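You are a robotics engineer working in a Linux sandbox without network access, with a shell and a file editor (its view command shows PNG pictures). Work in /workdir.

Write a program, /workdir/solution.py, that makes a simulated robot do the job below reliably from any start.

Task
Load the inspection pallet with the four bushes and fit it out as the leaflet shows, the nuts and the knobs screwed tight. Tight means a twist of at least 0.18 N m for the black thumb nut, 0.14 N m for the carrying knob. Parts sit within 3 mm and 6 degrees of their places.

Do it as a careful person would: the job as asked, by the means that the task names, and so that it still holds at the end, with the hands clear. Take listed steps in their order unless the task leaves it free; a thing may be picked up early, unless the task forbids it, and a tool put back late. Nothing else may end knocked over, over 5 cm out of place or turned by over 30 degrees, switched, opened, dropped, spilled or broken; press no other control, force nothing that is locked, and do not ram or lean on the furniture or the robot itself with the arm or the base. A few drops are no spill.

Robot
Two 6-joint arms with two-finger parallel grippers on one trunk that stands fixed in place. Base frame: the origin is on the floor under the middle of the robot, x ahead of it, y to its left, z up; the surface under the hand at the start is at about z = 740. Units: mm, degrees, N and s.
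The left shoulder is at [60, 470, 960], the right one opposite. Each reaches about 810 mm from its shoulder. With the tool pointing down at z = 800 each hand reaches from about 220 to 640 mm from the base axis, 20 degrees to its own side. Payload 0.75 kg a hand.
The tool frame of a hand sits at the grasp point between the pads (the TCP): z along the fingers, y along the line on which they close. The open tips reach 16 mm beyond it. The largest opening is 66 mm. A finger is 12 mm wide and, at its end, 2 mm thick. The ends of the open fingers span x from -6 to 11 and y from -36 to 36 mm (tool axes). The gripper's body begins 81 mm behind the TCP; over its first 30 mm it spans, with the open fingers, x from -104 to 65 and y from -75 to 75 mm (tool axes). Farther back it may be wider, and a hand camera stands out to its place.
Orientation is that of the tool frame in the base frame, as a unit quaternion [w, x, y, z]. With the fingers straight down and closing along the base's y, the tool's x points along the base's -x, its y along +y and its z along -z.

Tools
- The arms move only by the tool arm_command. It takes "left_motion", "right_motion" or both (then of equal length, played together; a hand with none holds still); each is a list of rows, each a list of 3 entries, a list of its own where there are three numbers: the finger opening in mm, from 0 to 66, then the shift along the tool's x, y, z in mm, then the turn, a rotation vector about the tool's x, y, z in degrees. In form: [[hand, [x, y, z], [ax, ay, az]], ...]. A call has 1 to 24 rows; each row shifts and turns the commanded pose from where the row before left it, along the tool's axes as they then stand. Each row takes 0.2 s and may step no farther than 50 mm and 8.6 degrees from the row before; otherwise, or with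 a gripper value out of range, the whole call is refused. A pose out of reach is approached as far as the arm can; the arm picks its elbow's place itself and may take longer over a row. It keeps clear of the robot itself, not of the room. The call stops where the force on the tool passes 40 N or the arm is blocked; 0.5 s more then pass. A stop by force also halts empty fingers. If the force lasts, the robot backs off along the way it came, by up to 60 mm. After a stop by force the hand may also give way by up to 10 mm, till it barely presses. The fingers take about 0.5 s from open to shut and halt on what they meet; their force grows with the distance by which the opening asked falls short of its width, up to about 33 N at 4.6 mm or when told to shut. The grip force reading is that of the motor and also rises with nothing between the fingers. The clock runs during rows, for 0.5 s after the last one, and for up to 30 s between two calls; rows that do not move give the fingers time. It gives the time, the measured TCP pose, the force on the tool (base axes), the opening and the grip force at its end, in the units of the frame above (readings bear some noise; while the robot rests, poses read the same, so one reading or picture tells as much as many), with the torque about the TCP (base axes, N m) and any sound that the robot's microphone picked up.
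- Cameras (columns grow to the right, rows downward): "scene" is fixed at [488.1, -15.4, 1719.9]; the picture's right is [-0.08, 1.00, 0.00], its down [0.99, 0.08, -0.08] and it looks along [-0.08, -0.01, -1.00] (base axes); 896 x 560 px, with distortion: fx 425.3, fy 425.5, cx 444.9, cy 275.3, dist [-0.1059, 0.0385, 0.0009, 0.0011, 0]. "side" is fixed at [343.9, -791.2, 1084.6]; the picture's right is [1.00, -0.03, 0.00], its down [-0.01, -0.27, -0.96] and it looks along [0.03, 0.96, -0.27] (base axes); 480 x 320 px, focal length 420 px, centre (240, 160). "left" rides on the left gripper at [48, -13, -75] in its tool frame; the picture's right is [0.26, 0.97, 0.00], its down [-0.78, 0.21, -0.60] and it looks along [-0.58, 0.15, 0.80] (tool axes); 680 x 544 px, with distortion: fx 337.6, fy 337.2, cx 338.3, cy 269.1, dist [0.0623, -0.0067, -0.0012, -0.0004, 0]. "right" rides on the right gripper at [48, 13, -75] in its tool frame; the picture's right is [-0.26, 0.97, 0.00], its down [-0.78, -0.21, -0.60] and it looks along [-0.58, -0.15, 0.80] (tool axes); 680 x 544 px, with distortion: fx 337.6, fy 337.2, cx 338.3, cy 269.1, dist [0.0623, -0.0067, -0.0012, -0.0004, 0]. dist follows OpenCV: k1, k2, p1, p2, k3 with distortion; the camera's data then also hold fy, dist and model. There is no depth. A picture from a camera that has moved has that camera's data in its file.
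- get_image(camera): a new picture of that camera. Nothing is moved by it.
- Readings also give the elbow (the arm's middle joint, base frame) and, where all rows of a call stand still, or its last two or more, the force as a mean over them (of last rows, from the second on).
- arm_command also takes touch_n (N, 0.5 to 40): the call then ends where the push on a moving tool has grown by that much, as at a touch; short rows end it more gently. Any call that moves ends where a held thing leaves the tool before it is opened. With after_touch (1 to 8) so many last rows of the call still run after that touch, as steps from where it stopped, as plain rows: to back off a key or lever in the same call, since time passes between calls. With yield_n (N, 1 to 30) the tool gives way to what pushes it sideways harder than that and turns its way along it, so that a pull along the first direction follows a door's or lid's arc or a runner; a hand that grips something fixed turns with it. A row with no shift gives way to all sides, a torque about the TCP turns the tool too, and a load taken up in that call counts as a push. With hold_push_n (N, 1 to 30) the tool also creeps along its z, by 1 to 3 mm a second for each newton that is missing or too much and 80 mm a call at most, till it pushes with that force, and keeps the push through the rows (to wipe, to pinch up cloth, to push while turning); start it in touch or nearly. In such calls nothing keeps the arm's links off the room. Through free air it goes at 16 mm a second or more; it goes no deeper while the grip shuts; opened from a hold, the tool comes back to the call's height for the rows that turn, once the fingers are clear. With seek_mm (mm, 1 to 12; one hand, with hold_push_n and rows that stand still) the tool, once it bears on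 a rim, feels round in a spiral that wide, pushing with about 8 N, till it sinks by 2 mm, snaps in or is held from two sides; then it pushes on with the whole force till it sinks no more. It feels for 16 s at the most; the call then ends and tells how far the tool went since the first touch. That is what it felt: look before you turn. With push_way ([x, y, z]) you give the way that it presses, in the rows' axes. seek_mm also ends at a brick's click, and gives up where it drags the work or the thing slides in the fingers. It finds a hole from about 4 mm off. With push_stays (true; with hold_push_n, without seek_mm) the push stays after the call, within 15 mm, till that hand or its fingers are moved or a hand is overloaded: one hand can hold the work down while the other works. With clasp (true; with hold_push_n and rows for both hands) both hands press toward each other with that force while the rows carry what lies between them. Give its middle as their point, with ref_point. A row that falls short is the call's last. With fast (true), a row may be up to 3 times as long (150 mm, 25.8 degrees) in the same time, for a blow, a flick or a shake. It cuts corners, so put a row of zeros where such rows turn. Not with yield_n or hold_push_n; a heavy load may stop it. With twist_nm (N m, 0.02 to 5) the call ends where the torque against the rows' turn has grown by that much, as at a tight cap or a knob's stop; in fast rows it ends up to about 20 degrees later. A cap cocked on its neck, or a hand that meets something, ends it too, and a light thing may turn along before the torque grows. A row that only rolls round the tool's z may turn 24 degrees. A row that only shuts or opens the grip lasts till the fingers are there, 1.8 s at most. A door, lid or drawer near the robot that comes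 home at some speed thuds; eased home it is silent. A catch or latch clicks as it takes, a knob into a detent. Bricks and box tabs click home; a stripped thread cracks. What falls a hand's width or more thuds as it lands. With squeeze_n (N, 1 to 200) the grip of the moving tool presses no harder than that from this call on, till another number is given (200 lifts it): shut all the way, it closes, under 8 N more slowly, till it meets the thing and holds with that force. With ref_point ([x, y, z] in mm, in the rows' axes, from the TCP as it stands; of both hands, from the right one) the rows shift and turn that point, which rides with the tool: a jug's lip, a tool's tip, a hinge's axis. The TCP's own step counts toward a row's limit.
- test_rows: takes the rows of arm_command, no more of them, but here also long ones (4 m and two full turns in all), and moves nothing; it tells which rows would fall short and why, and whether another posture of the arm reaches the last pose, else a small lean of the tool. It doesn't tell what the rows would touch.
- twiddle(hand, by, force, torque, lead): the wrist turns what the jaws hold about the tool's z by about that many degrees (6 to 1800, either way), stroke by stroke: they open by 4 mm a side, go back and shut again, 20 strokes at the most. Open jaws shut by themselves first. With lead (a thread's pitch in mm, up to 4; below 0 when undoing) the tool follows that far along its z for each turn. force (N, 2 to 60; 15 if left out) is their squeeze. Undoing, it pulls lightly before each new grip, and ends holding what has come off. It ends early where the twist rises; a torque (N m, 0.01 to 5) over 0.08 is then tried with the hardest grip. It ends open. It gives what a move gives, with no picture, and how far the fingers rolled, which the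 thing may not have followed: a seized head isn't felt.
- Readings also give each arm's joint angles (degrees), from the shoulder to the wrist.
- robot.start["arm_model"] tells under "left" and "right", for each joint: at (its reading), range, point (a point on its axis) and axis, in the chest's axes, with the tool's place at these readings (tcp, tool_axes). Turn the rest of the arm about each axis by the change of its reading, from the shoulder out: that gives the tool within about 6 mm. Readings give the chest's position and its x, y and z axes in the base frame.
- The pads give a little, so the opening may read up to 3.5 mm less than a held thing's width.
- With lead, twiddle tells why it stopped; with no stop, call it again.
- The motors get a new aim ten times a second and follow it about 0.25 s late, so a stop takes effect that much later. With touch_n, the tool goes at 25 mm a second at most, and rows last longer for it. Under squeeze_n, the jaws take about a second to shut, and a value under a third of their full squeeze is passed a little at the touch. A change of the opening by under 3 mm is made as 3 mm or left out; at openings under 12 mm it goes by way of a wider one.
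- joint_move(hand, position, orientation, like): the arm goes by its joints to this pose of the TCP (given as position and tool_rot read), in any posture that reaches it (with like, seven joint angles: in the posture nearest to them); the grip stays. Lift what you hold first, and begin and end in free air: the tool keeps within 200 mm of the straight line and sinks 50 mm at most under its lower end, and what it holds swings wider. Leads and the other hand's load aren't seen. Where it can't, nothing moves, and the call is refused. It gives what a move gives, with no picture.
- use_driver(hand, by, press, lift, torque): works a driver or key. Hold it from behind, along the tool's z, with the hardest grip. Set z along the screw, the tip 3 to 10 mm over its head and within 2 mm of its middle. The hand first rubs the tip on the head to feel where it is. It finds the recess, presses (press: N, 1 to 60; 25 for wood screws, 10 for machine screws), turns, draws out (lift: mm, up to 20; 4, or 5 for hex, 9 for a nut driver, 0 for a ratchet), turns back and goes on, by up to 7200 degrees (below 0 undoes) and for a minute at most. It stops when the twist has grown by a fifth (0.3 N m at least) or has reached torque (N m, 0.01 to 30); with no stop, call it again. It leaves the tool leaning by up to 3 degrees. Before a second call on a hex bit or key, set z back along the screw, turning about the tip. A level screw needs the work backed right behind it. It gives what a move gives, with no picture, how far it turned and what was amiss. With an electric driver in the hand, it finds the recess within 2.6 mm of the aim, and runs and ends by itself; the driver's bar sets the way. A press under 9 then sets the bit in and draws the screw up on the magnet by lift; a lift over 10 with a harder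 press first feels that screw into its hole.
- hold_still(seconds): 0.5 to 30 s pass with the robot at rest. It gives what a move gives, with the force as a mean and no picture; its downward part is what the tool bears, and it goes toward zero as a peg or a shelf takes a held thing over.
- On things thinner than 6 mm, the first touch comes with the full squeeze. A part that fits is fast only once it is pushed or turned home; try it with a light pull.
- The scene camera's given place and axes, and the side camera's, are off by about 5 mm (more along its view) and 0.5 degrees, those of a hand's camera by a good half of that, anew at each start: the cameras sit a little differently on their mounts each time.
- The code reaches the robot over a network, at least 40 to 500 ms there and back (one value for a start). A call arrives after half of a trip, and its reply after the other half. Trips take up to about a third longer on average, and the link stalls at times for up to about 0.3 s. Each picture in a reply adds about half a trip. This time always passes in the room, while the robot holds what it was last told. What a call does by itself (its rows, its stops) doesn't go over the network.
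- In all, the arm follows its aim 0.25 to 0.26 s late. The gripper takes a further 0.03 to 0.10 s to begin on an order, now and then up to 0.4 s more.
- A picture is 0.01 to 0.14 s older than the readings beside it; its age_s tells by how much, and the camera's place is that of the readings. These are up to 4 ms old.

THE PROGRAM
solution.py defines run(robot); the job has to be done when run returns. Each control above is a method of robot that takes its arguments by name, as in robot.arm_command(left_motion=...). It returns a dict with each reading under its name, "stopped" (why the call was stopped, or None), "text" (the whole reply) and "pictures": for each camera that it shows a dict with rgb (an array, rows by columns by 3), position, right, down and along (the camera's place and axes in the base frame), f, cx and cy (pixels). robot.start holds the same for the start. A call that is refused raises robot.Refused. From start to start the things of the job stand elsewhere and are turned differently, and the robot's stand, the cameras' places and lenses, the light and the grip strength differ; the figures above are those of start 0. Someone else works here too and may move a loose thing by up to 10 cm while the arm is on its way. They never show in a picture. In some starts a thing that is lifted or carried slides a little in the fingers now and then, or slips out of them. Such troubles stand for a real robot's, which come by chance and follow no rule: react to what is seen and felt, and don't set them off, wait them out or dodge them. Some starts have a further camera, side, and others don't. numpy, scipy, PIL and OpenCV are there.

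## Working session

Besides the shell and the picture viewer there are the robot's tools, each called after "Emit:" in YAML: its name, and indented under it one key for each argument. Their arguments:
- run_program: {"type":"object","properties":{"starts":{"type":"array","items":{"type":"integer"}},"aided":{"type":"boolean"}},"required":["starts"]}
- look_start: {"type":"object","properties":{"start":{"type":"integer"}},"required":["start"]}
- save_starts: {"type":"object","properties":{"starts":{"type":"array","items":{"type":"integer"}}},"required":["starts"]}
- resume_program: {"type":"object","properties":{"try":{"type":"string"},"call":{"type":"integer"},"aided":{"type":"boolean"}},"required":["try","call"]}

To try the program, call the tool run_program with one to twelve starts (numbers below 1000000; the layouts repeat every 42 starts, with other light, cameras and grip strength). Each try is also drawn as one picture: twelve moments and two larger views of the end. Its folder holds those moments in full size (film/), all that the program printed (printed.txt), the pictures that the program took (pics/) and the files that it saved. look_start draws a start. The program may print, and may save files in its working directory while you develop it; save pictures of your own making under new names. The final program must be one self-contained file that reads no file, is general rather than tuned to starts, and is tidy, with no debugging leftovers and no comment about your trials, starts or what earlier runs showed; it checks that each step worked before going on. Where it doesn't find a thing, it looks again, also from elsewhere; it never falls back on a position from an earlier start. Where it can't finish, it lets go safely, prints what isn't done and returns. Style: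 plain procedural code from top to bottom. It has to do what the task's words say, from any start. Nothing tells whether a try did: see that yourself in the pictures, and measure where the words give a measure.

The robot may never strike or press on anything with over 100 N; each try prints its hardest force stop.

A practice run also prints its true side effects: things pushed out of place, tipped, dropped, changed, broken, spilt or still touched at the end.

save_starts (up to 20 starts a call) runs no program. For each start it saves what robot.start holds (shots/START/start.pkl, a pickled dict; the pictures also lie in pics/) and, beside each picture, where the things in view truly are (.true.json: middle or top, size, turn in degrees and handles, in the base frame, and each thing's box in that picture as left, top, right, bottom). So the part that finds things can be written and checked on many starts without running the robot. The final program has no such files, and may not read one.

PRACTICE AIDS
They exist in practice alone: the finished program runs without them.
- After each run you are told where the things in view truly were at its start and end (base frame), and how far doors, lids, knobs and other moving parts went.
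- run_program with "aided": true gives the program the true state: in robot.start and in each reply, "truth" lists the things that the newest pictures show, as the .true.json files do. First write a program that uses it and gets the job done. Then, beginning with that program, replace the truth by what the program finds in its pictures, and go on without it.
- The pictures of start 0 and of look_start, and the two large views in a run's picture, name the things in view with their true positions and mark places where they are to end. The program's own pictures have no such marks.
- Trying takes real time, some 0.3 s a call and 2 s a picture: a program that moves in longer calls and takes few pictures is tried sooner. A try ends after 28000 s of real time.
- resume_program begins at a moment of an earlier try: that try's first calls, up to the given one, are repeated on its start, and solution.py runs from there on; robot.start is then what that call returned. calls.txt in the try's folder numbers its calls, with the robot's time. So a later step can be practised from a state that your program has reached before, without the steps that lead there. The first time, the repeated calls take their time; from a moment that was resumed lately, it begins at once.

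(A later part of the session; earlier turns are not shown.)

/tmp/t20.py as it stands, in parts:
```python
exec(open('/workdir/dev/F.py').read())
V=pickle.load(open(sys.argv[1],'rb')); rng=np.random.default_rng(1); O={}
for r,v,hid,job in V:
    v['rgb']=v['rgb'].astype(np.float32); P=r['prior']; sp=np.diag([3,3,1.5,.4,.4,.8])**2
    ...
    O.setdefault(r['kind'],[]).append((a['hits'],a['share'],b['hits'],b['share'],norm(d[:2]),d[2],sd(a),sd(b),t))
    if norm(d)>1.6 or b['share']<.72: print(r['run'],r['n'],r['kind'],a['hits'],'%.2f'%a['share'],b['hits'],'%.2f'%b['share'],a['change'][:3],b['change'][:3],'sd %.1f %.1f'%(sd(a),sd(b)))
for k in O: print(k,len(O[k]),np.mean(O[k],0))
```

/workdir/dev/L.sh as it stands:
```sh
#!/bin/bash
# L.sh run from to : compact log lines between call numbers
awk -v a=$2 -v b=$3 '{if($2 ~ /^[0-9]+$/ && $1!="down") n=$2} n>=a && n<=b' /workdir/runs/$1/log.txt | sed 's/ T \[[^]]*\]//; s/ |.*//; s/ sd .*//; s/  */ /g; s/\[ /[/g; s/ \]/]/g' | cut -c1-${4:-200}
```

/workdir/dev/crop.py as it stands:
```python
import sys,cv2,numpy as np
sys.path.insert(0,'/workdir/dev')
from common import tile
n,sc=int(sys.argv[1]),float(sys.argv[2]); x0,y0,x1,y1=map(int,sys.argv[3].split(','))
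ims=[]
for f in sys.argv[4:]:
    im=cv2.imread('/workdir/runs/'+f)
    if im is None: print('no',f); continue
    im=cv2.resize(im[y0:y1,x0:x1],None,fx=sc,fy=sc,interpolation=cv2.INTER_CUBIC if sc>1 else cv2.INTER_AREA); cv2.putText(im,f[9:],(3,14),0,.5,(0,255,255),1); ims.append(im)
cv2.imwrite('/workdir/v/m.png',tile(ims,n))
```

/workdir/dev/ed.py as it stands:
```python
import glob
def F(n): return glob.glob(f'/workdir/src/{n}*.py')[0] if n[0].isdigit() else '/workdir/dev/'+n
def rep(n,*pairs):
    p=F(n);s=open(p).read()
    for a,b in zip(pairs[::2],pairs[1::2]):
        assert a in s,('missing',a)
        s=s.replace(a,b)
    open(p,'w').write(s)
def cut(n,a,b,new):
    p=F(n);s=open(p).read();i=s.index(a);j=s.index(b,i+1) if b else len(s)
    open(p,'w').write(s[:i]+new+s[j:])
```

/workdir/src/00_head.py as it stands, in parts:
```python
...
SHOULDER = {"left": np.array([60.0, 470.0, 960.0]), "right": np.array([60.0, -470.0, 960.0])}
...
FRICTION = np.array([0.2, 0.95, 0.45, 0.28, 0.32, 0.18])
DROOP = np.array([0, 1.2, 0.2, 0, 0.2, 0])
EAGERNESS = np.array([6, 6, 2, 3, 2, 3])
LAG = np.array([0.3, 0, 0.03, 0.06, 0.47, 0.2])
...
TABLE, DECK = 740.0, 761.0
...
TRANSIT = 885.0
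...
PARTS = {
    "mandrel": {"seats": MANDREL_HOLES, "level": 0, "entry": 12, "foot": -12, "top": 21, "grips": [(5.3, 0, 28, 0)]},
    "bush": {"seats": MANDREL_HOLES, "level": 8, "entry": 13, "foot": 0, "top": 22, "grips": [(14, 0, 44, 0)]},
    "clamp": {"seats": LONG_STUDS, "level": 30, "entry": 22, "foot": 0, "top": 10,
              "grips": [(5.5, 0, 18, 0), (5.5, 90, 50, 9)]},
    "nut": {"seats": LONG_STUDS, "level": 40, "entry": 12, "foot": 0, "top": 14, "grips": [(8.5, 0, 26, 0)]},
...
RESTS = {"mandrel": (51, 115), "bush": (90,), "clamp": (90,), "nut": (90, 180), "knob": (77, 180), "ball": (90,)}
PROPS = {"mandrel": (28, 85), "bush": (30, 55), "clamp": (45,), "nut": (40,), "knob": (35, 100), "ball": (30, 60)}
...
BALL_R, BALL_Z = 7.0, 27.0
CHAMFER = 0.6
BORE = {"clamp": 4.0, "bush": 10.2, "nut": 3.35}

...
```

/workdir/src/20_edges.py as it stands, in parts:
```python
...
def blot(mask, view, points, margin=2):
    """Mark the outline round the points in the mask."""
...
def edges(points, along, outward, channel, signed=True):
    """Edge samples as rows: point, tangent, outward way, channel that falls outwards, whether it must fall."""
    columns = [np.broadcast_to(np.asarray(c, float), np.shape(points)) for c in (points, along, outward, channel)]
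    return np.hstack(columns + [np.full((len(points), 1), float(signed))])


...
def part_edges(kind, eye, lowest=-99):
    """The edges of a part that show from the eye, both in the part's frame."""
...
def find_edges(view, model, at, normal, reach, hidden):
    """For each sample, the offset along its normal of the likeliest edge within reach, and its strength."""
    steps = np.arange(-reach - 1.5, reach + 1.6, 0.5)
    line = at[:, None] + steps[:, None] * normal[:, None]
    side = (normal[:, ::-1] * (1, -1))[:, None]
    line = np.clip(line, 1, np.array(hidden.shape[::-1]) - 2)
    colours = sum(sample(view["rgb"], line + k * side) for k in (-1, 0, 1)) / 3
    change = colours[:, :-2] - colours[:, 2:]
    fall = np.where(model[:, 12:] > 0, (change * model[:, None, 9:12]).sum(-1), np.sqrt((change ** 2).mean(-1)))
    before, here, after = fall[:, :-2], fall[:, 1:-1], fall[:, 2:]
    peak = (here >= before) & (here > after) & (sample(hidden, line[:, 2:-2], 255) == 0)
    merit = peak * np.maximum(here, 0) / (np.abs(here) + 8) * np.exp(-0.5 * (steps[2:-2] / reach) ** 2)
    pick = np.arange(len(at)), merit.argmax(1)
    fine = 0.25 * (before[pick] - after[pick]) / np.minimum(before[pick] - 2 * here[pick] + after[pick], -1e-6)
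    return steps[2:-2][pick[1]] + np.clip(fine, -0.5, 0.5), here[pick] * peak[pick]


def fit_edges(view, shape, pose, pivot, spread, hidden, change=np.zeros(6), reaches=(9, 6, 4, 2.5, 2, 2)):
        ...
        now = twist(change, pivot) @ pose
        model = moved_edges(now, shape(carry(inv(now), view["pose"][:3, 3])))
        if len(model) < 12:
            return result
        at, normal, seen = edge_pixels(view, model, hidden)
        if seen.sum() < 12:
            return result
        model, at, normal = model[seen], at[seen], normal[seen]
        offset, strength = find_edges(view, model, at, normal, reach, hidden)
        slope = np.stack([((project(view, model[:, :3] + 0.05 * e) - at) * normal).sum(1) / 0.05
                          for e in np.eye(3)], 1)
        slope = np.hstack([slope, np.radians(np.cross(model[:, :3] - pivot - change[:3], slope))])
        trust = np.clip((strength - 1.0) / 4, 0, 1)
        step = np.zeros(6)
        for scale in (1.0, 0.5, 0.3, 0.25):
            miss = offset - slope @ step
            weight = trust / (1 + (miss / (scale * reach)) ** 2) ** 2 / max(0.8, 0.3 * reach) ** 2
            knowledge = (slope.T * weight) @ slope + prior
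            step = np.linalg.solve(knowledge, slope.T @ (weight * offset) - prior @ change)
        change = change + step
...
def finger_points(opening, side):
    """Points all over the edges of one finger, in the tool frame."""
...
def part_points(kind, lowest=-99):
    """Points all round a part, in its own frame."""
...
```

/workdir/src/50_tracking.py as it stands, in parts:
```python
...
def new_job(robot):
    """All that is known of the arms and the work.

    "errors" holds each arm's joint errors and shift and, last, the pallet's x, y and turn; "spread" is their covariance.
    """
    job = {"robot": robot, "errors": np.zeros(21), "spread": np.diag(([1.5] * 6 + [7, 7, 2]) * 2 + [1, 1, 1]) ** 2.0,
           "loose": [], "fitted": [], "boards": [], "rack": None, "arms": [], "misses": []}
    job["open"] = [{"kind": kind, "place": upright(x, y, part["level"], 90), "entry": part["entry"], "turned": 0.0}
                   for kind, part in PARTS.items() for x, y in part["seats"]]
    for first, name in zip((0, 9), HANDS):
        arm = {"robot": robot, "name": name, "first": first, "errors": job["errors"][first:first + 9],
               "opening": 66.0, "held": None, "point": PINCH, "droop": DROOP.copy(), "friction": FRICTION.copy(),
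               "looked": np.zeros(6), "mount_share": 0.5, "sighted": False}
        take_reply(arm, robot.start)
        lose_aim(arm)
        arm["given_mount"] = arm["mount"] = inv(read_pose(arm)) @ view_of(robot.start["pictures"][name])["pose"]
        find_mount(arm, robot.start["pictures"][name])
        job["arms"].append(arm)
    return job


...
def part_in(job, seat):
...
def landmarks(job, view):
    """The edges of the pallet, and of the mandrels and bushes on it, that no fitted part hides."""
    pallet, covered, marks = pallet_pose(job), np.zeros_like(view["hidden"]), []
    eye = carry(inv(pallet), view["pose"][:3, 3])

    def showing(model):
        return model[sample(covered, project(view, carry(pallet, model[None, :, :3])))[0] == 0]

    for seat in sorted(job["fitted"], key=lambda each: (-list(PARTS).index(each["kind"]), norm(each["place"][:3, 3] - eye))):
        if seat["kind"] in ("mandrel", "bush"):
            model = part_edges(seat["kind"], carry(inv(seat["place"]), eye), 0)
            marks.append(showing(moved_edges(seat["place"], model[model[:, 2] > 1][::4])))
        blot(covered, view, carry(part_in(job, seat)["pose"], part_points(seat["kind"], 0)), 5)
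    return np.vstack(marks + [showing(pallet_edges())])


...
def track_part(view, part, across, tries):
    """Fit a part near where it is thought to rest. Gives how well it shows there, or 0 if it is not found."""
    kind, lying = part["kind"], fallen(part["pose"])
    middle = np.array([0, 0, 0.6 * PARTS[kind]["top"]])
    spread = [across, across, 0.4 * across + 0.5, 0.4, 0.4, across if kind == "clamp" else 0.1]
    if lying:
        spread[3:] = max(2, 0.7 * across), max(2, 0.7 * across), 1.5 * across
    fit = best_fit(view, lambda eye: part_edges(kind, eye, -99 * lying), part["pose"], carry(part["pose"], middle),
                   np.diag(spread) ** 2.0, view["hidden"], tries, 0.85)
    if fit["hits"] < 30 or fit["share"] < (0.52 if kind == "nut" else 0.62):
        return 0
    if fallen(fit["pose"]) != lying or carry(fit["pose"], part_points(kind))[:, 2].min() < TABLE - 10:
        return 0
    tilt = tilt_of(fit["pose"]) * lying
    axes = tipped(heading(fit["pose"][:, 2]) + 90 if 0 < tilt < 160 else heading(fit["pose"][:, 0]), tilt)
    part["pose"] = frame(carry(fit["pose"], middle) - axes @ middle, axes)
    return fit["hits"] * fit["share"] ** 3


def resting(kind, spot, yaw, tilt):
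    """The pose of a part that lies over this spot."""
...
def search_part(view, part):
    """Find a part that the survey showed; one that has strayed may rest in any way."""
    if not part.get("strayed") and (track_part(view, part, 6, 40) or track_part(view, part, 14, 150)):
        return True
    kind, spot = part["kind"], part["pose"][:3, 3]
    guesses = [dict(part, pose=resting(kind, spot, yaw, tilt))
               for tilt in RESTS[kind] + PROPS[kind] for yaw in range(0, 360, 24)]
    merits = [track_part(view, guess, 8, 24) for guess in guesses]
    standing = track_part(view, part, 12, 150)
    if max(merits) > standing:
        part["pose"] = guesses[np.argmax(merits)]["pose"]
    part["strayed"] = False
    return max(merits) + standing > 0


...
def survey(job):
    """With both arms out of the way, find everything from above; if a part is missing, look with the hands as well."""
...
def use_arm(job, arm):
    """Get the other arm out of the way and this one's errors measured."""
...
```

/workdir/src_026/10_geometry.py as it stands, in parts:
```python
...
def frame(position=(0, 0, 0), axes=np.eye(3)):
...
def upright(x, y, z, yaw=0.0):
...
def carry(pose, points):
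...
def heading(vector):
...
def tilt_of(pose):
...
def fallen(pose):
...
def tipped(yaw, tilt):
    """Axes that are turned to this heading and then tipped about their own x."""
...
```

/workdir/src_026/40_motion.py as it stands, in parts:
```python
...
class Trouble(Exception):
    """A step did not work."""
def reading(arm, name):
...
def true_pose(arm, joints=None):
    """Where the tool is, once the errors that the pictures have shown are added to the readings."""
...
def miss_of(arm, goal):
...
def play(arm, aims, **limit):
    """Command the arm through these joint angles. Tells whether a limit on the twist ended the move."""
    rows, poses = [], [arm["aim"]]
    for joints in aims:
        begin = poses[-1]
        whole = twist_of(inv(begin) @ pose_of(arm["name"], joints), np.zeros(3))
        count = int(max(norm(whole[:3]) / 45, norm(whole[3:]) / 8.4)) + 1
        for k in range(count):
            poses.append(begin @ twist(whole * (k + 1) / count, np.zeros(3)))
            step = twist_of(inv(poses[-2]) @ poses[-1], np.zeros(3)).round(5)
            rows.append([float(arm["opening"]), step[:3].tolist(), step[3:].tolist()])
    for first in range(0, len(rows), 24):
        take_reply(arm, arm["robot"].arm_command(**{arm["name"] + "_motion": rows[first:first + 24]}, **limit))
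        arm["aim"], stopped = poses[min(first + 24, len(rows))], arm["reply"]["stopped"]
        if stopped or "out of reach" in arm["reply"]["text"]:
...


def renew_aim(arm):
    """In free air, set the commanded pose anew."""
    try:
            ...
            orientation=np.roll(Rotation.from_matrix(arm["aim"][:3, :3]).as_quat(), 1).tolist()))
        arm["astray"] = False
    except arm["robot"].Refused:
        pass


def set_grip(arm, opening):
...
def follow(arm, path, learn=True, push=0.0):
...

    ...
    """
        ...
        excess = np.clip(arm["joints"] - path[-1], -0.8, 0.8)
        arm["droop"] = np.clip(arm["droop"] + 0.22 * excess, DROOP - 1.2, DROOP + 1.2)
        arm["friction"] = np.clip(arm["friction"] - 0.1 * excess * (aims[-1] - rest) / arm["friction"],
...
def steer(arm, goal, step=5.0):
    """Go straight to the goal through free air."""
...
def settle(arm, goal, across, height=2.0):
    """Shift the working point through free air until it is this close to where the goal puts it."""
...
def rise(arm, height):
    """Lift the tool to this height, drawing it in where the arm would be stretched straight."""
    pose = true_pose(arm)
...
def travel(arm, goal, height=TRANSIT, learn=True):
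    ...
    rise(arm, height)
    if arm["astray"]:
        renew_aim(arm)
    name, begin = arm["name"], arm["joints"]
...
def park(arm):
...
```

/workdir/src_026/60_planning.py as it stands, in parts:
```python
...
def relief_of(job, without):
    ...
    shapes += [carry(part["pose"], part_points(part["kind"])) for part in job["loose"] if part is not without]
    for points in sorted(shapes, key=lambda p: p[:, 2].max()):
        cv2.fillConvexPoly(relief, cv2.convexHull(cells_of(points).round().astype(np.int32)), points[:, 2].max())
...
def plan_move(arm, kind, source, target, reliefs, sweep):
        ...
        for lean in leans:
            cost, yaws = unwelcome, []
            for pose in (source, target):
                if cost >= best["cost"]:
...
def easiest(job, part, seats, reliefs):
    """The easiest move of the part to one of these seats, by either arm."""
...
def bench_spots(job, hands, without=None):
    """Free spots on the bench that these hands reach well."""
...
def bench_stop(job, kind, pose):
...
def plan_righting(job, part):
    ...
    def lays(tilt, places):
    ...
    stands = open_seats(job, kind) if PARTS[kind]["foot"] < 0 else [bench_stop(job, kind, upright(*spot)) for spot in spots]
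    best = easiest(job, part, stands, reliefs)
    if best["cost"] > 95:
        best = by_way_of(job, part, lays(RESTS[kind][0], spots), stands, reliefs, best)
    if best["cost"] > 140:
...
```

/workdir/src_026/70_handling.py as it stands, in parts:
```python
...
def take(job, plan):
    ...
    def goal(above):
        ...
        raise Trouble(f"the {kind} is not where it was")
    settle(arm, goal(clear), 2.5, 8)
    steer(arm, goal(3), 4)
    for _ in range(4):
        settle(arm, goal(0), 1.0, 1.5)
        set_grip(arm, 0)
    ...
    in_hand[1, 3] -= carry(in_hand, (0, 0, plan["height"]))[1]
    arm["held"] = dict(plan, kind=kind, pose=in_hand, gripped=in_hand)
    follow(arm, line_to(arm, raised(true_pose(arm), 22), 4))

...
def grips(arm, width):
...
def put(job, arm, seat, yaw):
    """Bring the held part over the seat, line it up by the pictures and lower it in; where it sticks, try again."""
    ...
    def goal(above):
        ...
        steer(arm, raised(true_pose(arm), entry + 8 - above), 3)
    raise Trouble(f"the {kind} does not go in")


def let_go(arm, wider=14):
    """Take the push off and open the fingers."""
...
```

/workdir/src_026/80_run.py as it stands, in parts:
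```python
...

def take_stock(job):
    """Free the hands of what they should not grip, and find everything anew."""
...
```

View /workdir/v/m.png

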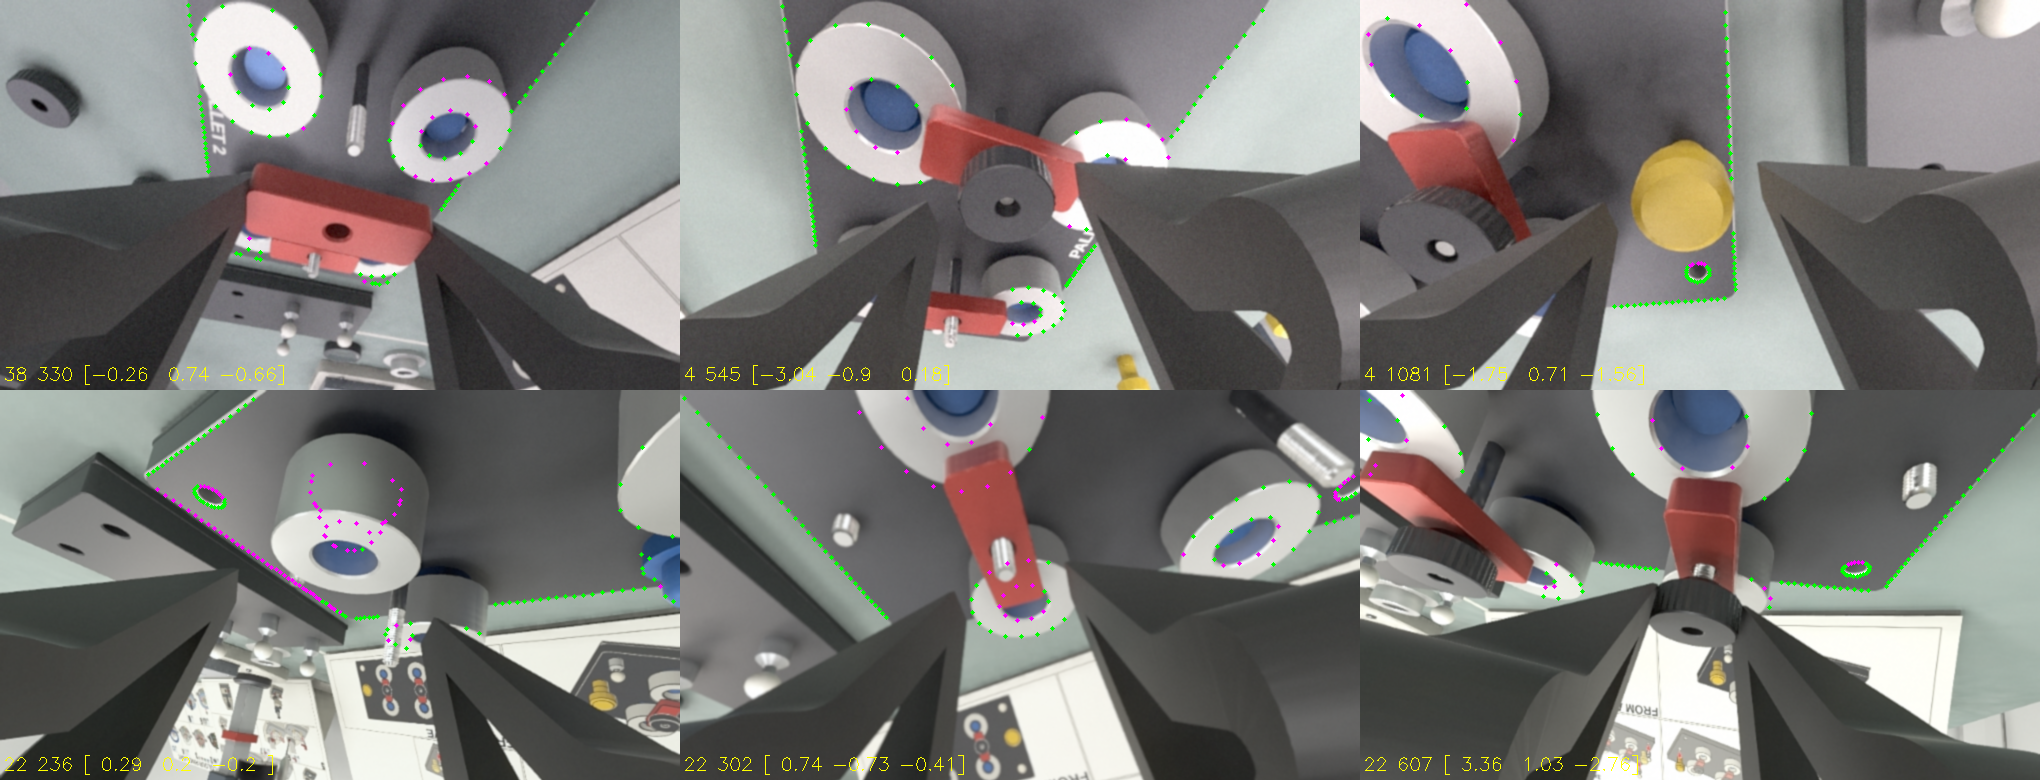

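```bash
cd /workdir; cat > /tmp/e5.py <<'E'
import sys; sys.path.insert(0,'/workdir/dev')
from ed import *
rep('20','''    """Edge samples as rows: point, tangent, outward way, channel that falls outwards, whether it must fall."""
''','''    """Edge samples as rows: point, tangent, outward way, channel that falls outwards, whether it must fall, play."""
''','[np.full((len(points), 1), float(signed))]','[np.full((len(points), 2), (float(signed), 0))]',
'np.where(model[:, 12:] > 0,','np.where(model[:, 12:13] > 0,',
'''        offset, strength = find_edges(view, model, at, normal, reach, hidden)
''','''        coarse = np.maximum(model[:, 13] * view["focal"][0] / norm(model[:, :3] - view["pose"][:3, 3], axis=1), 1)[:, None]
        offset, strength = find_edges(view, model, at, normal * coarse, reach, hidden)
''','''                          for e in np.eye(3)], 1)
''','''                          for e in np.eye(3)], 1) / coarse
''')
rep('50','''    for seat in sorted(job["fitted"], key=lambda each: (-list(PARTS).index(each["kind"]), norm(each["place"][:3, 3] - eye))):
        if seat["kind"] in ("mandrel", "bush"):
            model = part_edges(seat["kind"], carry(inv(seat["place"]), eye), 0)
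''','''    def cover(seat):
        blot(covered, view, carry(part_in(job, seat)["pose"], part_points(seat["kind"], 0)), 5)

    for seat in job["open"]:
        if seat.get("tried"):
            cover(seat)
    for seat in sorted(job["fitted"], key=lambda each: (-list(PARTS).index(each["kind"]), norm(each["place"][:3, 3] - eye))):
        if seat["kind"] in ("mandrel", "bush"):
            model = part_edges(seat["kind"], carry(inv(seat["place"]), eye), 0)
            model[:, 13] = PLAY
''','''        blot(covered, view, carry(part_in(job, seat)["pose"], part_points(seat["kind"], 0)), 5)
    return np.vstack(marks''','''        cover(seat)
    return np.vstack(marks''')
rep('00','CHAMFER = 0.6\n','CHAMFER, PLAY = 0.6, 1.1\n')
E
python3 /tmp/e5.py; sed -i "s/^for r,v,hid,job in V:/for r,v,hid,job in V:\n    job['open']=[]/; s/b\['share'\]<.72/b['share']<.64/" /tmp/t20.py; python3 /tmp/t20.py /tmp/palA.pkl > /tmp/a.txt & python3 /tmp/t20.py /tmp/palB.pkl > /tmp/b.txt; wait; cat /tmp/a.txt /tmp/b.txt | cut -c1-150
```

```text
026_start38 332 clamp 19 0.68 85 0.92 [ 0.02  0.   -0.72] [-0.4   9.43 -1.27] sd 3.0 0.4
026_start38 793 nut 28 1.00 71 0.96 [ 0.64 -0.02  0.18] [ 2.14 -0.39 -0.47] sd 2.1 0.3
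026_start38 924 nut 27 1.00 70 0.90 [ 0.15 -0.03  0.04] [ 1.69 -0.37 -0.45] sd 2.1 0.4
026_start38 999 knob 67 0.93 88 0.98 [ 0.35  0.57 -0.2 ] [-1.17  0.59 -1.49] sd 1.1 0.3
026_start4 240 bush 65 0.65 78 0.69 [-2.06  1.3   0.56] [ 1.16 -1.16 -0.4 ] sd 1.9 1.6
026_start4 304 bush 42 0.55 42 0.55 [-1.14  0.96 -0.19] [-1.14  0.96 -0.19] sd 2.1 2.1
026_start4 1081 knob 68 0.97 75 0.91 [ 0.33  0.3  -0.03] [-0.96  0.54 -1.24] sd 1.0 0.4
026_start22 236 bush 69 0.62 91 0.55 [-2.55 -5.04 -0.15] [ 0.33  0.35 -0.12] sd 1.2 0.3
026_start22 607 nut 70 0.92 103 0.92 [ 0.34  0.38 -0.96] [ 3.03  1.05 -2.66] sd 1.6 0.3
mandrel 12 [104.08   0.76 119.75   0.78   0.14  -0.05   0.56   0.32   0.  ]
bush 12 [70.83  0.81 93.92  0.79  1.07 -0.23  1.12  0.62  0.01]
clamp 7 [ 53.71   0.91 101.86   0.89   1.64  -0.18   1.3    0.37   0.01]
nut 26 [61.65  0.97 96.73  0.92  0.67 -0.21  1.09  0.35  0.01]
knob 16 [67.25  0.94 79.31  0.92  0.42 -0.29  0.85  0.43  0.01]
026_start37 294 bush 98 0.69 189 0.73 [-1.93 -1.36 -1.24] [ 1.96 -1.12 -0.97] sd 1.8 0.9
026_start37 357 bush 69 0.74 167 0.82 [ 0.36  0.08 -0.03] [ 2.35  0.48 -1.11] sd 2.6 0.8
026_start37 1618 knob 26 0.93 59 0.84 [-0.43  6.12  0.06] [2.62 6.11 1.23] sd 3.0 0.4
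026_start6 1175 knob 28 1.00 45 0.94 [ 0.    0.11 -0.  ] [1.48 0.22 1.73] sd 3.0 0.5
026_start27 113 mandrel 100 0.79 125 0.81 [ 1.62  1.35 -0.99] [0.14 0.22 0.15] sd 0.7 0.3
026_start27 949 nut 43 1.00 76 0.99 [ 0.07  0.57 -0.06] [ 1.38 -0.13 -0.97] sd 2.2 0.5
mandrel 14 [105.64   0.77 121.14   0.78   0.3    0.07   0.5    0.3    0.  ]
bush 12 [ 97.67   0.81 146.67   0.77   0.65  -0.18   0.93   0.42   0.01]
clamp 6 [ 61.83   0.88 111.     0.87   0.45  -0.09   1.03   0.46   0.01]
nut 28 [60.46  0.97 96.43  0.95  0.71 -0.24  1.25  0.39  0.01]
knob 14 [69.21  0.97 91.    0.92  0.53  0.15  1.18  0.41  0.01]
```

```bash
cd /workdir; f(){ bash dev/L.sh 026_start$1 $2 $3 140 | grep -v "track_pallet\|^ pallet\|^STEP\|^SURVEY" | grep -v "^ fit.*share 0.[0-5]" | tail -n $4; echo; }; f 3 1537 1545 9; f 7 1069 1085 8; f 5 50 64 12; f 23 1745 1790 200 | grep -v "^ go\|down\|^ push\|^ fit" | tail -12; ls runs/026_start7/o10[6-8]* runs/026_start3/o179* runs/026_start3/o186* runs/026_start5/o005* runs/026_start23/o17[67]* runs/026_start3/o154* | sed 's/runs.026_start//' | xargs
```

```text
 fit 1541 track_part [-0.61 -1.08 1.08 1.31 0.07 0.02] hits 61 share 0.87
 part nut 40 tilt 179 [428.15 -233.09 755.99] on pallet [77.22 -83.91 -5.01]
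 go 1542 r [428.2 -233.2 770.2] miss [-0.13 1.36 0.75] rot 0.4 F [-0.9 -2. -1.7] g 40.0/0
 fit 1543 track_part [-0.08 -0.51 -0.18 0.11 0.14 -0.] hits 68 share 0.99
 part nut 65 tilt 180 [428.07 -233.62 755.82] on pallet [77.75 -84. -5.18]
 go 1544 r [428.1 -233.7 750.3] miss [-3.21 -0.55 -12.96] rot 0.9 F [-12.4 -8.2 23.2] g 37.4/0
 ! 1545 arm_command stopped in row 6 (right hand): the force on the tool passed its limit at 42 N (the readings are from after the stop); th
 go 1545 r [428.1 -233.7 747.3] miss [-3.43 -0.87 -16.44] rot 1.0 F [0.5 0. 0.3] g 37.4/0
S TROUBLE 1545 stopped in row 6 (right hand): the force on the tool passed its limit at 42 N (the readings are from after the stop)

 part bush 0 tilt 84 [249.38 -208.32 759.96] on pallet [87.31 -248.38 -1.04]
 part bush 0 tilt 84 [249.38 -208.32 759.96] on pallet [87.31 -248.38 -1.04]
 part bush 0 tilt 84 [249.38 -208.32 759.96] on pallet [87.31 -248.38 -1.04]
S TROUBLE 1076 the bush is not where it was
 go 1077 r [300.5 -239.2 893.8] miss [0.24 0.9 0.17] rot 0.3 F [0.9 0.3 -0.4] g 65.7/0
 push 1079 r [257.8 -648. 958.] miss [-0.63 -0.26 0.45] rot 0.2 F [0.9 -1. -1.1] g 65.7/0
 go 1081 l [307. 330. 968.] miss [0.77 -0.77 -0.99] rot 0.3 F [0.3 0.1 -1.5] g 66.0/0
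 go 1083 l [307. 90. 968.] miss [1.09 0.34 1.38] rot 0.1 F [2.7 -4.5 1.1] g 66.0/0

 go 54 r [399.9 -270.3 800.8] miss [-0.14 -1.23 -0.01] rot 0.5 F [-0.4 -0.7 -0.8] g 42.0/0
 fit 55 track_part [-0.02 0.1 0.93 -0.28 0.28 -0.18] hits 124 share 0.94
 part mandrel 103 tilt 115 [402.69 -266.26 774.89] on pallet [186.3 -60.29 13.89]
 go 56 r [399.9 -270.2 776.] miss [-3.7 -2.44 -8.72] rot 1.5 F [-6.5 -1.9 14.8] g 41.3/0
 go 57 r [399.9 -270.2 773.] miss [-3.95 -2.55 -11.61] rot 1.5 F [-9.7 -5.1 20.5] g 41.2/0
 go 58 r [399.9 -270.2 773.] miss [-4.08 -2.57 -11.49] rot 1.5 F [-8.7 -3.4 20.7] g 41.2/0
 go 59 r [399.9 -270.2 773.] miss [-4.3 -2.79 -11.49] rot 1.7 F [-8.6 -4.4 20.1] g 41.4/0
 go 60 r [399.9 -270.2 773.] miss [-4.73 -3.01 -11.58] rot 1.8 F [-8.6 -3.9 21.8] g 41.2/0
 go 61 r [399.9 -270.2 773.] miss [-4.74 -2.93 -11.59] rot 1.7 F [-7.7 -3.6 20.3] g 41.3/0
 go 62 r [399.9 -270.2 773.] miss [-4.85 -2.96 -11.48] rot 1.6 F [-7.8 -3.3 19.9] g 41.2/0
 go 63 r [399.9 -270.2 773.] miss [-5.05 -3.07 -11.7] rot 1.7 F [-7.8 -2.3 19.1] g 41.3/0
 go 64 r [399.9 -270.2 773.] miss [-5.16 -3.16 -11.57] rot 1.6 F [-7.5 -3.7 18.9] g 41.3/0

S stroke 1767 None None 14 tw -0.05 [-0.4 -0.7 7.4] F [-3.4 -2.3 2.6] g 26.4/27 pal 474 -130 -88
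S stroke 1768 None None 28 tw -0.03 [-0.6 -1.1 7.1] F [-5. -1.8 11.2] g 26.4/27 pal 474 -130 -88
S stroke 1769 None None 41 tw -0.00 [-0.8 -1.1 7.2] F [-2.4 -1.8 9.5] g 26.4/27 pal 474 -130 -88
 grip 1771 44.4 F [-3.5 -2.1 0.1] g 44.4/0
 part knob 96 tilt 0 [467.03 -228.46 768.34] on pallet [100.83 0.22 7.34]
S done 1773 knob 22 [0.22 -0.83 7.34] pal 474 -130 -88
SPLAN 1773 knob 28 right cost 10 lean 8 take -23 put 68 [439. -635. 741.] 0 -> [-100. 0. 0.] 0 0.2s
 part knob 96 tilt 0 [438.51 -633.75 740.61] on pallet [505.03 -40.8 -20.39]
 part knob 0 tilt 0 [438.51 -633.75 740.61] on pallet [505.03 -40.8 -20.39]
 part knob 0 tilt 0 [438.51 -633.75 740.61] on pallet [505.03 -40.8 -20.39]
S TROUBLE 1780 the knob is not where it was

23/o1766.jpg 23/o1773.jpg 23/o1777.jpg 23/o1779.jpg 3/o1541.jpg 3/o1543.jpg 3/o1791.jpg 3/o1794.jpg 3/o1796.jpg 3/o1797.jpg 3/o1867.jpg 5/o0050.jpg 5/o0053.jpg 5/o0055.jpg 7/o1066.jpg 7/o1069.jpg 7/o1073.jpg 7/o1076.jpg
```

```bash
cd /workdir; python3 dev/crop.py 4 0.9 90,20,590,440 026_start3/o1543.jpg 026_start5/o0055.jpg 026_start7/o1073.jpg 026_start7/o1076.jpg 026_start3/o1791.jpg 026_start3/o1867.jpg 026_start23/o1777.jpg 026_start23/o1779.jpg; grep -E "^  go 177[5-9]" runs/026_start23/log.txt | sed 's/ T \[[^]]*\]//; s/  */ /g'; grep -E "^SURVEY 1[78]" runs/026_start23/log.txt | tail -2 | cut -c1-250; grep -E "^  go (1544|56) " runs/026_start3/log.txt runs/026_start5/log.txt | sed 's/ T \[[^]]*\]//; s/  */ /g'
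```

```text
 go 1776 r [ 435.5 -633.1 835.3] miss [ 6.16 -0.69 0.79] rot 0.4 F [-2.3 0.6 -0.9] g 54.6/0 | [ 0.25 1.25 0.95 -0.15 -1. 0.92] 0.86 [-23. 18. 110. -1. 45. -1.] 23
 go 1778 r [ 438.5 -633.7 795.1] miss [ 0.05 -0.91 0.06] rot 0.8 F [0.5 0.5 0.4] g 48.6/0 | [ 0.25 1.17 1.12 -0.06 -1. 0.86] 0.90 [-22. 24. 110. -1. 38. -0.] 3
SURVEY 1861 [ 463.7  -127.69  -88.23] [('ball', [454.0, -309.0], 0.1, ''), ('ball', [446.0, -363.0], 0.1, ''), ('ball', [507.0, -318.0], 0.2, '')] [(array([ 731., -553.]), -1, 190), (array([ 627., -141.]), 4, 398), (array([ 487., -582.]), -1, 168)]
SURVEY 1882 [ 463.7  -127.69  -88.23] [('ball', [518.0, -304.0], 0.1, 'S'), ('ball', [454.0, -309.0], 0.1, ''), ('ball', [447.0, -363.0], 0.1, '')] [(array([ 732., -547.]), -2, 202), (array([ 627., -144.]), 4, 400), (array([ 487., -582.]), -1, 164)]
runs/026_start3/log.txt: go 1544 r [ 428.1 -233.7 750.3] miss [ -3.21 -0.55 -12.96] rot 0.9 F [-12.4 -8.2 23.2] g 37.4/0 | [-1.2 0.88 -0.3 -0.46 0.59 -1.11] 0.96 [ 33. 31. 103. -0. 43. -77.] 5
runs/026_start5/log.txt: go 56 r [ 399.9 -270.2 776. ] miss [-3.7 -2.44 -8.72] rot 1.5 F [-6.5 -1.9 14.8] g 41.3/0 | [ 0.07 1.06 0.25 -0.16 0.17 0.06] 0.78 [ 30. 22. 115. 1. 37. -26.] 7
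runs/026_start5/log.txt: go 1544 r [ 507.6 -109.1 775.4] miss [-4.07 -3.08 1.77] rot 1.5 F [-3.3 -3.1 0.6] g 57.8/0 | [-0.04 1.42 1.4 0.37 -1. 0.37] 0.73 [40. 56. 52. -3. 70. 2.] 1
```

View /workdir/v/m.png

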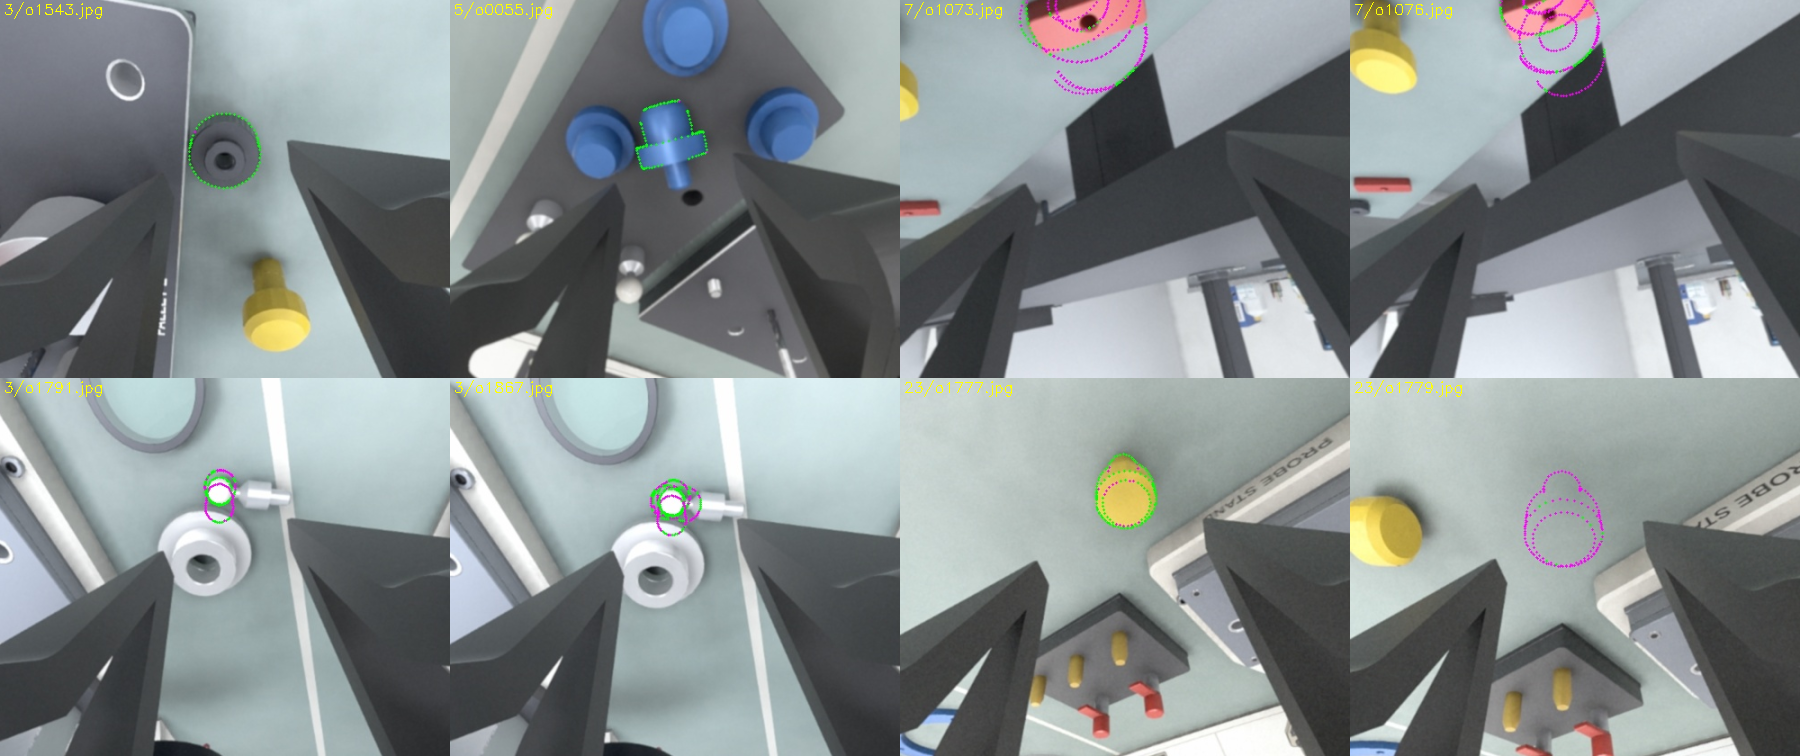

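```bash
cd /workdir; cat > /tmp/e6.py <<'E'
import sys; sys.path.insert(0,'/workdir/dev')
from ed import *
# aim renewal
rep('00','''DROOP = np.array([0, 1.2, 0.2, 0, 0.2, 0])
''','''DROOP, DROOP_RANGE = np.array([0, 1.2, 0.2, 0, 0.2, 0]), np.array([1.2, 1.6, 2.5, 1.2, 1.6, 1.2])
''')
rep('40','DROOP - 1.2, DROOP + 1.2','DROOP - DROOP_RANGE, DROOP + DROOP_RANGE',
'''    for first in range(0, len(rows), 24):
''','''    arm["rows"] += len(rows)
    for first in range(0, len(rows), 24):
''','''    """In free air, set the commanded pose anew."""''','''    """In free air, set the commanded pose anew: it is lost at a stop, and it drifts over many rows."""''',
'''        arm["astray"] = False
''','''        arm["astray"], arm["rows"] = False, 0
''','''    if arm["astray"]:
        renew_aim(arm)''','''    if arm["astray"] or arm["rows"] > 300 and height > TRANSIT - 30:
        renew_aim(arm)''','''    """Lift the tool to this height, drawing it in where the arm would be stretched straight."""''','''    """Lift the tool to this height."""''')
rep('50','''"looked": np.zeros(6), "mount_share": 0.5, "sighted": False}''','''"looked": np.zeros(6), "mount_share": 0.5, "sighted": False, "rows": 0}''',
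'''"arms": [], "misses": []}''','''"arms": [], "misses": [], "bumps": []}''',
'''    if fallen(fit["pose"]) != lying or carry(fit["pose"], part_points(kind))[:, 2].min() < TABLE - 10:
        return 0
    tilt = tilt_of(fit["pose"]) * lying
''','''    tilt, lowest = tilt_of(fit["pose"]) * lying, carry(fit["pose"], part_points(kind))[:, 2].min()
    if fallen(fit["pose"]) != lying or abs(tilt - tilt_of(part["pose"])) > 25 or lowest < TABLE - 10:
        return 0
''','''    guesses = [dict(part, pose=resting(kind, spot, yaw, tilt))
               for tilt in RESTS[kind] + PROPS[kind] for yaw in range(0, 360, 24)]
''','''    guesses = [dict(part, pose=resting(kind, spot, yaw, tilt))
               for tilt in RESTS[kind] + PROPS[kind] for yaw in range(0, 360, 24)]
    if kind == "ball":
        guesses += [dict(part, pose=resting(kind, spot, yaw, 90) @ upright(0, 0, along))
                    for along in (-16, 8) for yaw in range(12, 360, 24)]
''')
rep('60','''    for points in sorted(shapes, key=''','''    for points in sorted(shapes + job["bumps"], key=''',
'''    best = easiest(job, part, stands, reliefs)
    if best["cost"] > 95:
''','''    if tilt_of(part["pose"]) > 160:
        part["pose"] = min((frame(part["pose"][:3, 3], tipped(yaw, 180)) for yaw in range(0, 180, 20)),
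                           key=lambda pose: easiest(job, dict(part, pose=pose), lays(180, spots[::3]), reliefs)["cost"])
    best = easiest(job, part, stands, reliefs)
    if best["cost"] > 70:
''','''            cost, yaws = unwelcome, []
''','''            cost, yaws = unwelcome + 6 * max(abs(lean - 5) - 45, 0) * (fallen(source) and not fallen(target)), []
''')
rep('70','''    settle(arm, goal(clear), 2.5, 8)
    steer(arm, goal(3), 4)
    for _ in range(4):
''','''    for across_by in (2.5, 1.2):
        settle(arm, goal(clear), across_by, 8)
        steer(arm, goal(4), 4)
        if miss_of(arm, goal(4))[2] > -4 or reading(arm, "ft_force")[2] < 6:
            break
        tips = [carry(true_pose(arm), finger_points(arm["opening"], side)) for side in (1, -1)]
        steer(arm, goal(clear))
        set_grip(arm, plan["width"] + 5)
    else:
        job["bumps"] += [points[points[:, 2] < points[:, 2].min() + 4] for points in tips]
        raise Trouble(f"the fingers find no room beside the {kind}")
    for _ in range(4):
''','''    arm["held"] = dict(plan, kind=kind, pose=in_hand, gripped=in_hand)
''','''    arm["held"] = dict(plan, kind=kind, pose=in_hand, gripped=in_hand, patience=1 + (PARTS[kind]["foot"] < 0))
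    job["bumps"] = []
''','''    raise Trouble(f"the {kind} does not go in")
''','''    arm["held"]["patience"] -= 1
    arm["sighted"] = False
    raise Trouble(f"the {kind} does not go in")
''')
cut('80','def take_stock','def run','''def set_down(job, arm):
    """Set the held part down on a free spot of the bench, or else where it came from."""
    held = arm["held"]
    poses = [resting(held["kind"], spot, 0, 0) for spot in bench_spots(job, [arm["name"]])] + [held["part"]["pose"]]
    ahead = heading(poses[0][:3, 3] - SHOULDER[arm["name"]])
    spin = ahead + 90 - heading(inv(held["pose"])[:, 1])
    put(job, arm, bench_stop(job, held["kind"], upright(*poses[0][:3, 3], spin)), ahead)
    let_go(arm)


def take_stock(job):
    """Free the hands of what they should not grip, and find everything anew."""
    for arm in job["arms"]:
        if arm["opening"] == 0 and not (arm["held"] and grips(arm, arm["held"]["width"])):
            let_go(arm)
        if arm["held"] and arm["held"]["patience"] <= 0:
            set_down(job, arm)
    survey(job)
    for arm in job["arms"]:
        if not arm["sighted"]:
            use_arm(job, arm)


def finish(job):
    """Set down whatever is still held and take the hands clear."""
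    for arm in job["arms"]:
        if arm["held"] and grips(arm, arm["held"]["width"]):
            set_down(job, arm)
        if arm["opening"] == 0:
            let_go(arm)
        park(arm)


''')
E
python3 /tmp/e6.py; python3 /tmp/t11.py 026_start3 1791 1867 & python3 /tmp/t12.py 2:252 29:39 35:1015; wait; grep -E "^SURVEY 1(788|864)|^SPLAN 1(788|864)" runs/026_start3/log.txt | cut -c1-200
```

```text
026_start3 1791 ball True [ 640.24 -433.17  745.56] 91 22s
026_start3 1867 ball True [ 640.28 -433.25  745.3 ] 91 22s
SURVEY 1788 [ 509.94 -154.21  -88.78] [('ball', [474.0, -334.0], 0.1, ''), ('ball', [471.0, -389.0], 0.5, ''), ('ball', [623.0, -455.0], 1.8, 'S')] [(array([ 702., -123.]), -15, 443), (array([ 549., -
SPLAN 1788 ball  14 right cost 0 lean 0 take 2 put 28 [ 623. -455.  740.] 0 -> [100. -52.   0.] 0 0.5s
SURVEY 1864 [ 509.94 -154.21  -88.78] [('ball', [474.0, -334.0], 0.1, ''), ('ball', [623.0, -455.0], 1.8, 'S')] [(array([ 702., -126.]), -15, 449), (array([ 549., -625.]), 0, 151)]
SPLAN 1864 ball  14 right cost 0 lean 0 take 2 put 28 [ 623. -455.  740.] 0 -> [100. -52.   0.] 0 0.3sTraceback (most recent call last):
  File "/tmp/t12.py", line 7, in <module>
    t=time.time(); p=plan_part(job,kind)
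                     ~~~~~~~~~^^^^^^^^^^
  File "/workdir/src/60_planning.py", line 149, in plan_part
    return plan_righting(job, part)
  File "/workdir/src/60_planning.py", line 123, in plan_righting
    kind, reliefs = part["kind"], relief_of(job, part)
                                  ~~~~~~~~~^^^^^^^^^^^
  File "/workdir/src/60_planning.py", line 12, in relief_of
    for points in sorted(shapes + job["bumps"], key=lambda p: p[:, 2].max()):
                                  ~~~^^^^^^^^^
KeyError: 'bumps'
```

```bash
cd /workdir; cat /tmp/t12.py; wc -l src/*.py; cat build.py
```

```text
exec(open('/workdir/dev/F.py').read())
for f in sys.argv[1:]:
    job=pickle.load(open('/workdir/runs/025_start%s/job_%04d.pkl'%(f.split(':')[0],int(f.split(':')[1])),'rb'))
    for a in job['arms']: a['errors']=job['errors'][a['first']:a['first']+9]
    kind=job['open'][0]['kind']
    for k in range(4):
        t=time.time(); p=plan_part(job,kind)
        if p['cost']==np.inf: print(f,'none'); break
        sp=seat_pose(job,p['seat'])
        print(f,kind,p['arm']['name'],'cost %.0f lean %d'%(p['cost'],p['lean']),p['part']['pose'][:3,3].round(),round(tilt_of(p['part']['pose'])),'slant %.0f'%slant_of(grip_pose(p['part']['pose'],p['height'],p['take'],p['lean'])),'->',sp[:3,3].round(),round(tilt_of(sp)),'slant %.0f'%slant_of(grip_pose(sp,p['height'],p['put'],p['lean'])),'%.1fs'%(time.time()-t))
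        if not fallen(sp): break
        p['part']['pose']=sp
   85 src/00_head.py
   99 src/10_geometry.py
  254 src/20_edges.py
  139 src/30_bench.py
  190 src/40_motion.py
  293 src/50_tracking.py
  199 src/60_planning.py
  274 src/70_handling.py
   92 src/80_run.py
 1625 total
import glob,sys
src=''.join(open(f).read() for f in sorted(glob.glob('/workdir/src/[0-9]*.py')))
if sys.argv[1:]==['final']:
    src=''.join(l for l in src.splitlines(True) if not l.rstrip().endswith('# DBG'))
else:
    opt=dict(a.split('=') for a in sys.argv[1:])
    src+='\nOPT = %r\n'%opt+open('/workdir/dev/debug.py').read()
    if 'exp' in opt: src+=open('/workdir/dev/'+opt['exp']).read()
compile(src,'solution.py','exec');open('/workdir/solution.py','w').write(src);print(len(src.splitlines()),'lines')
```

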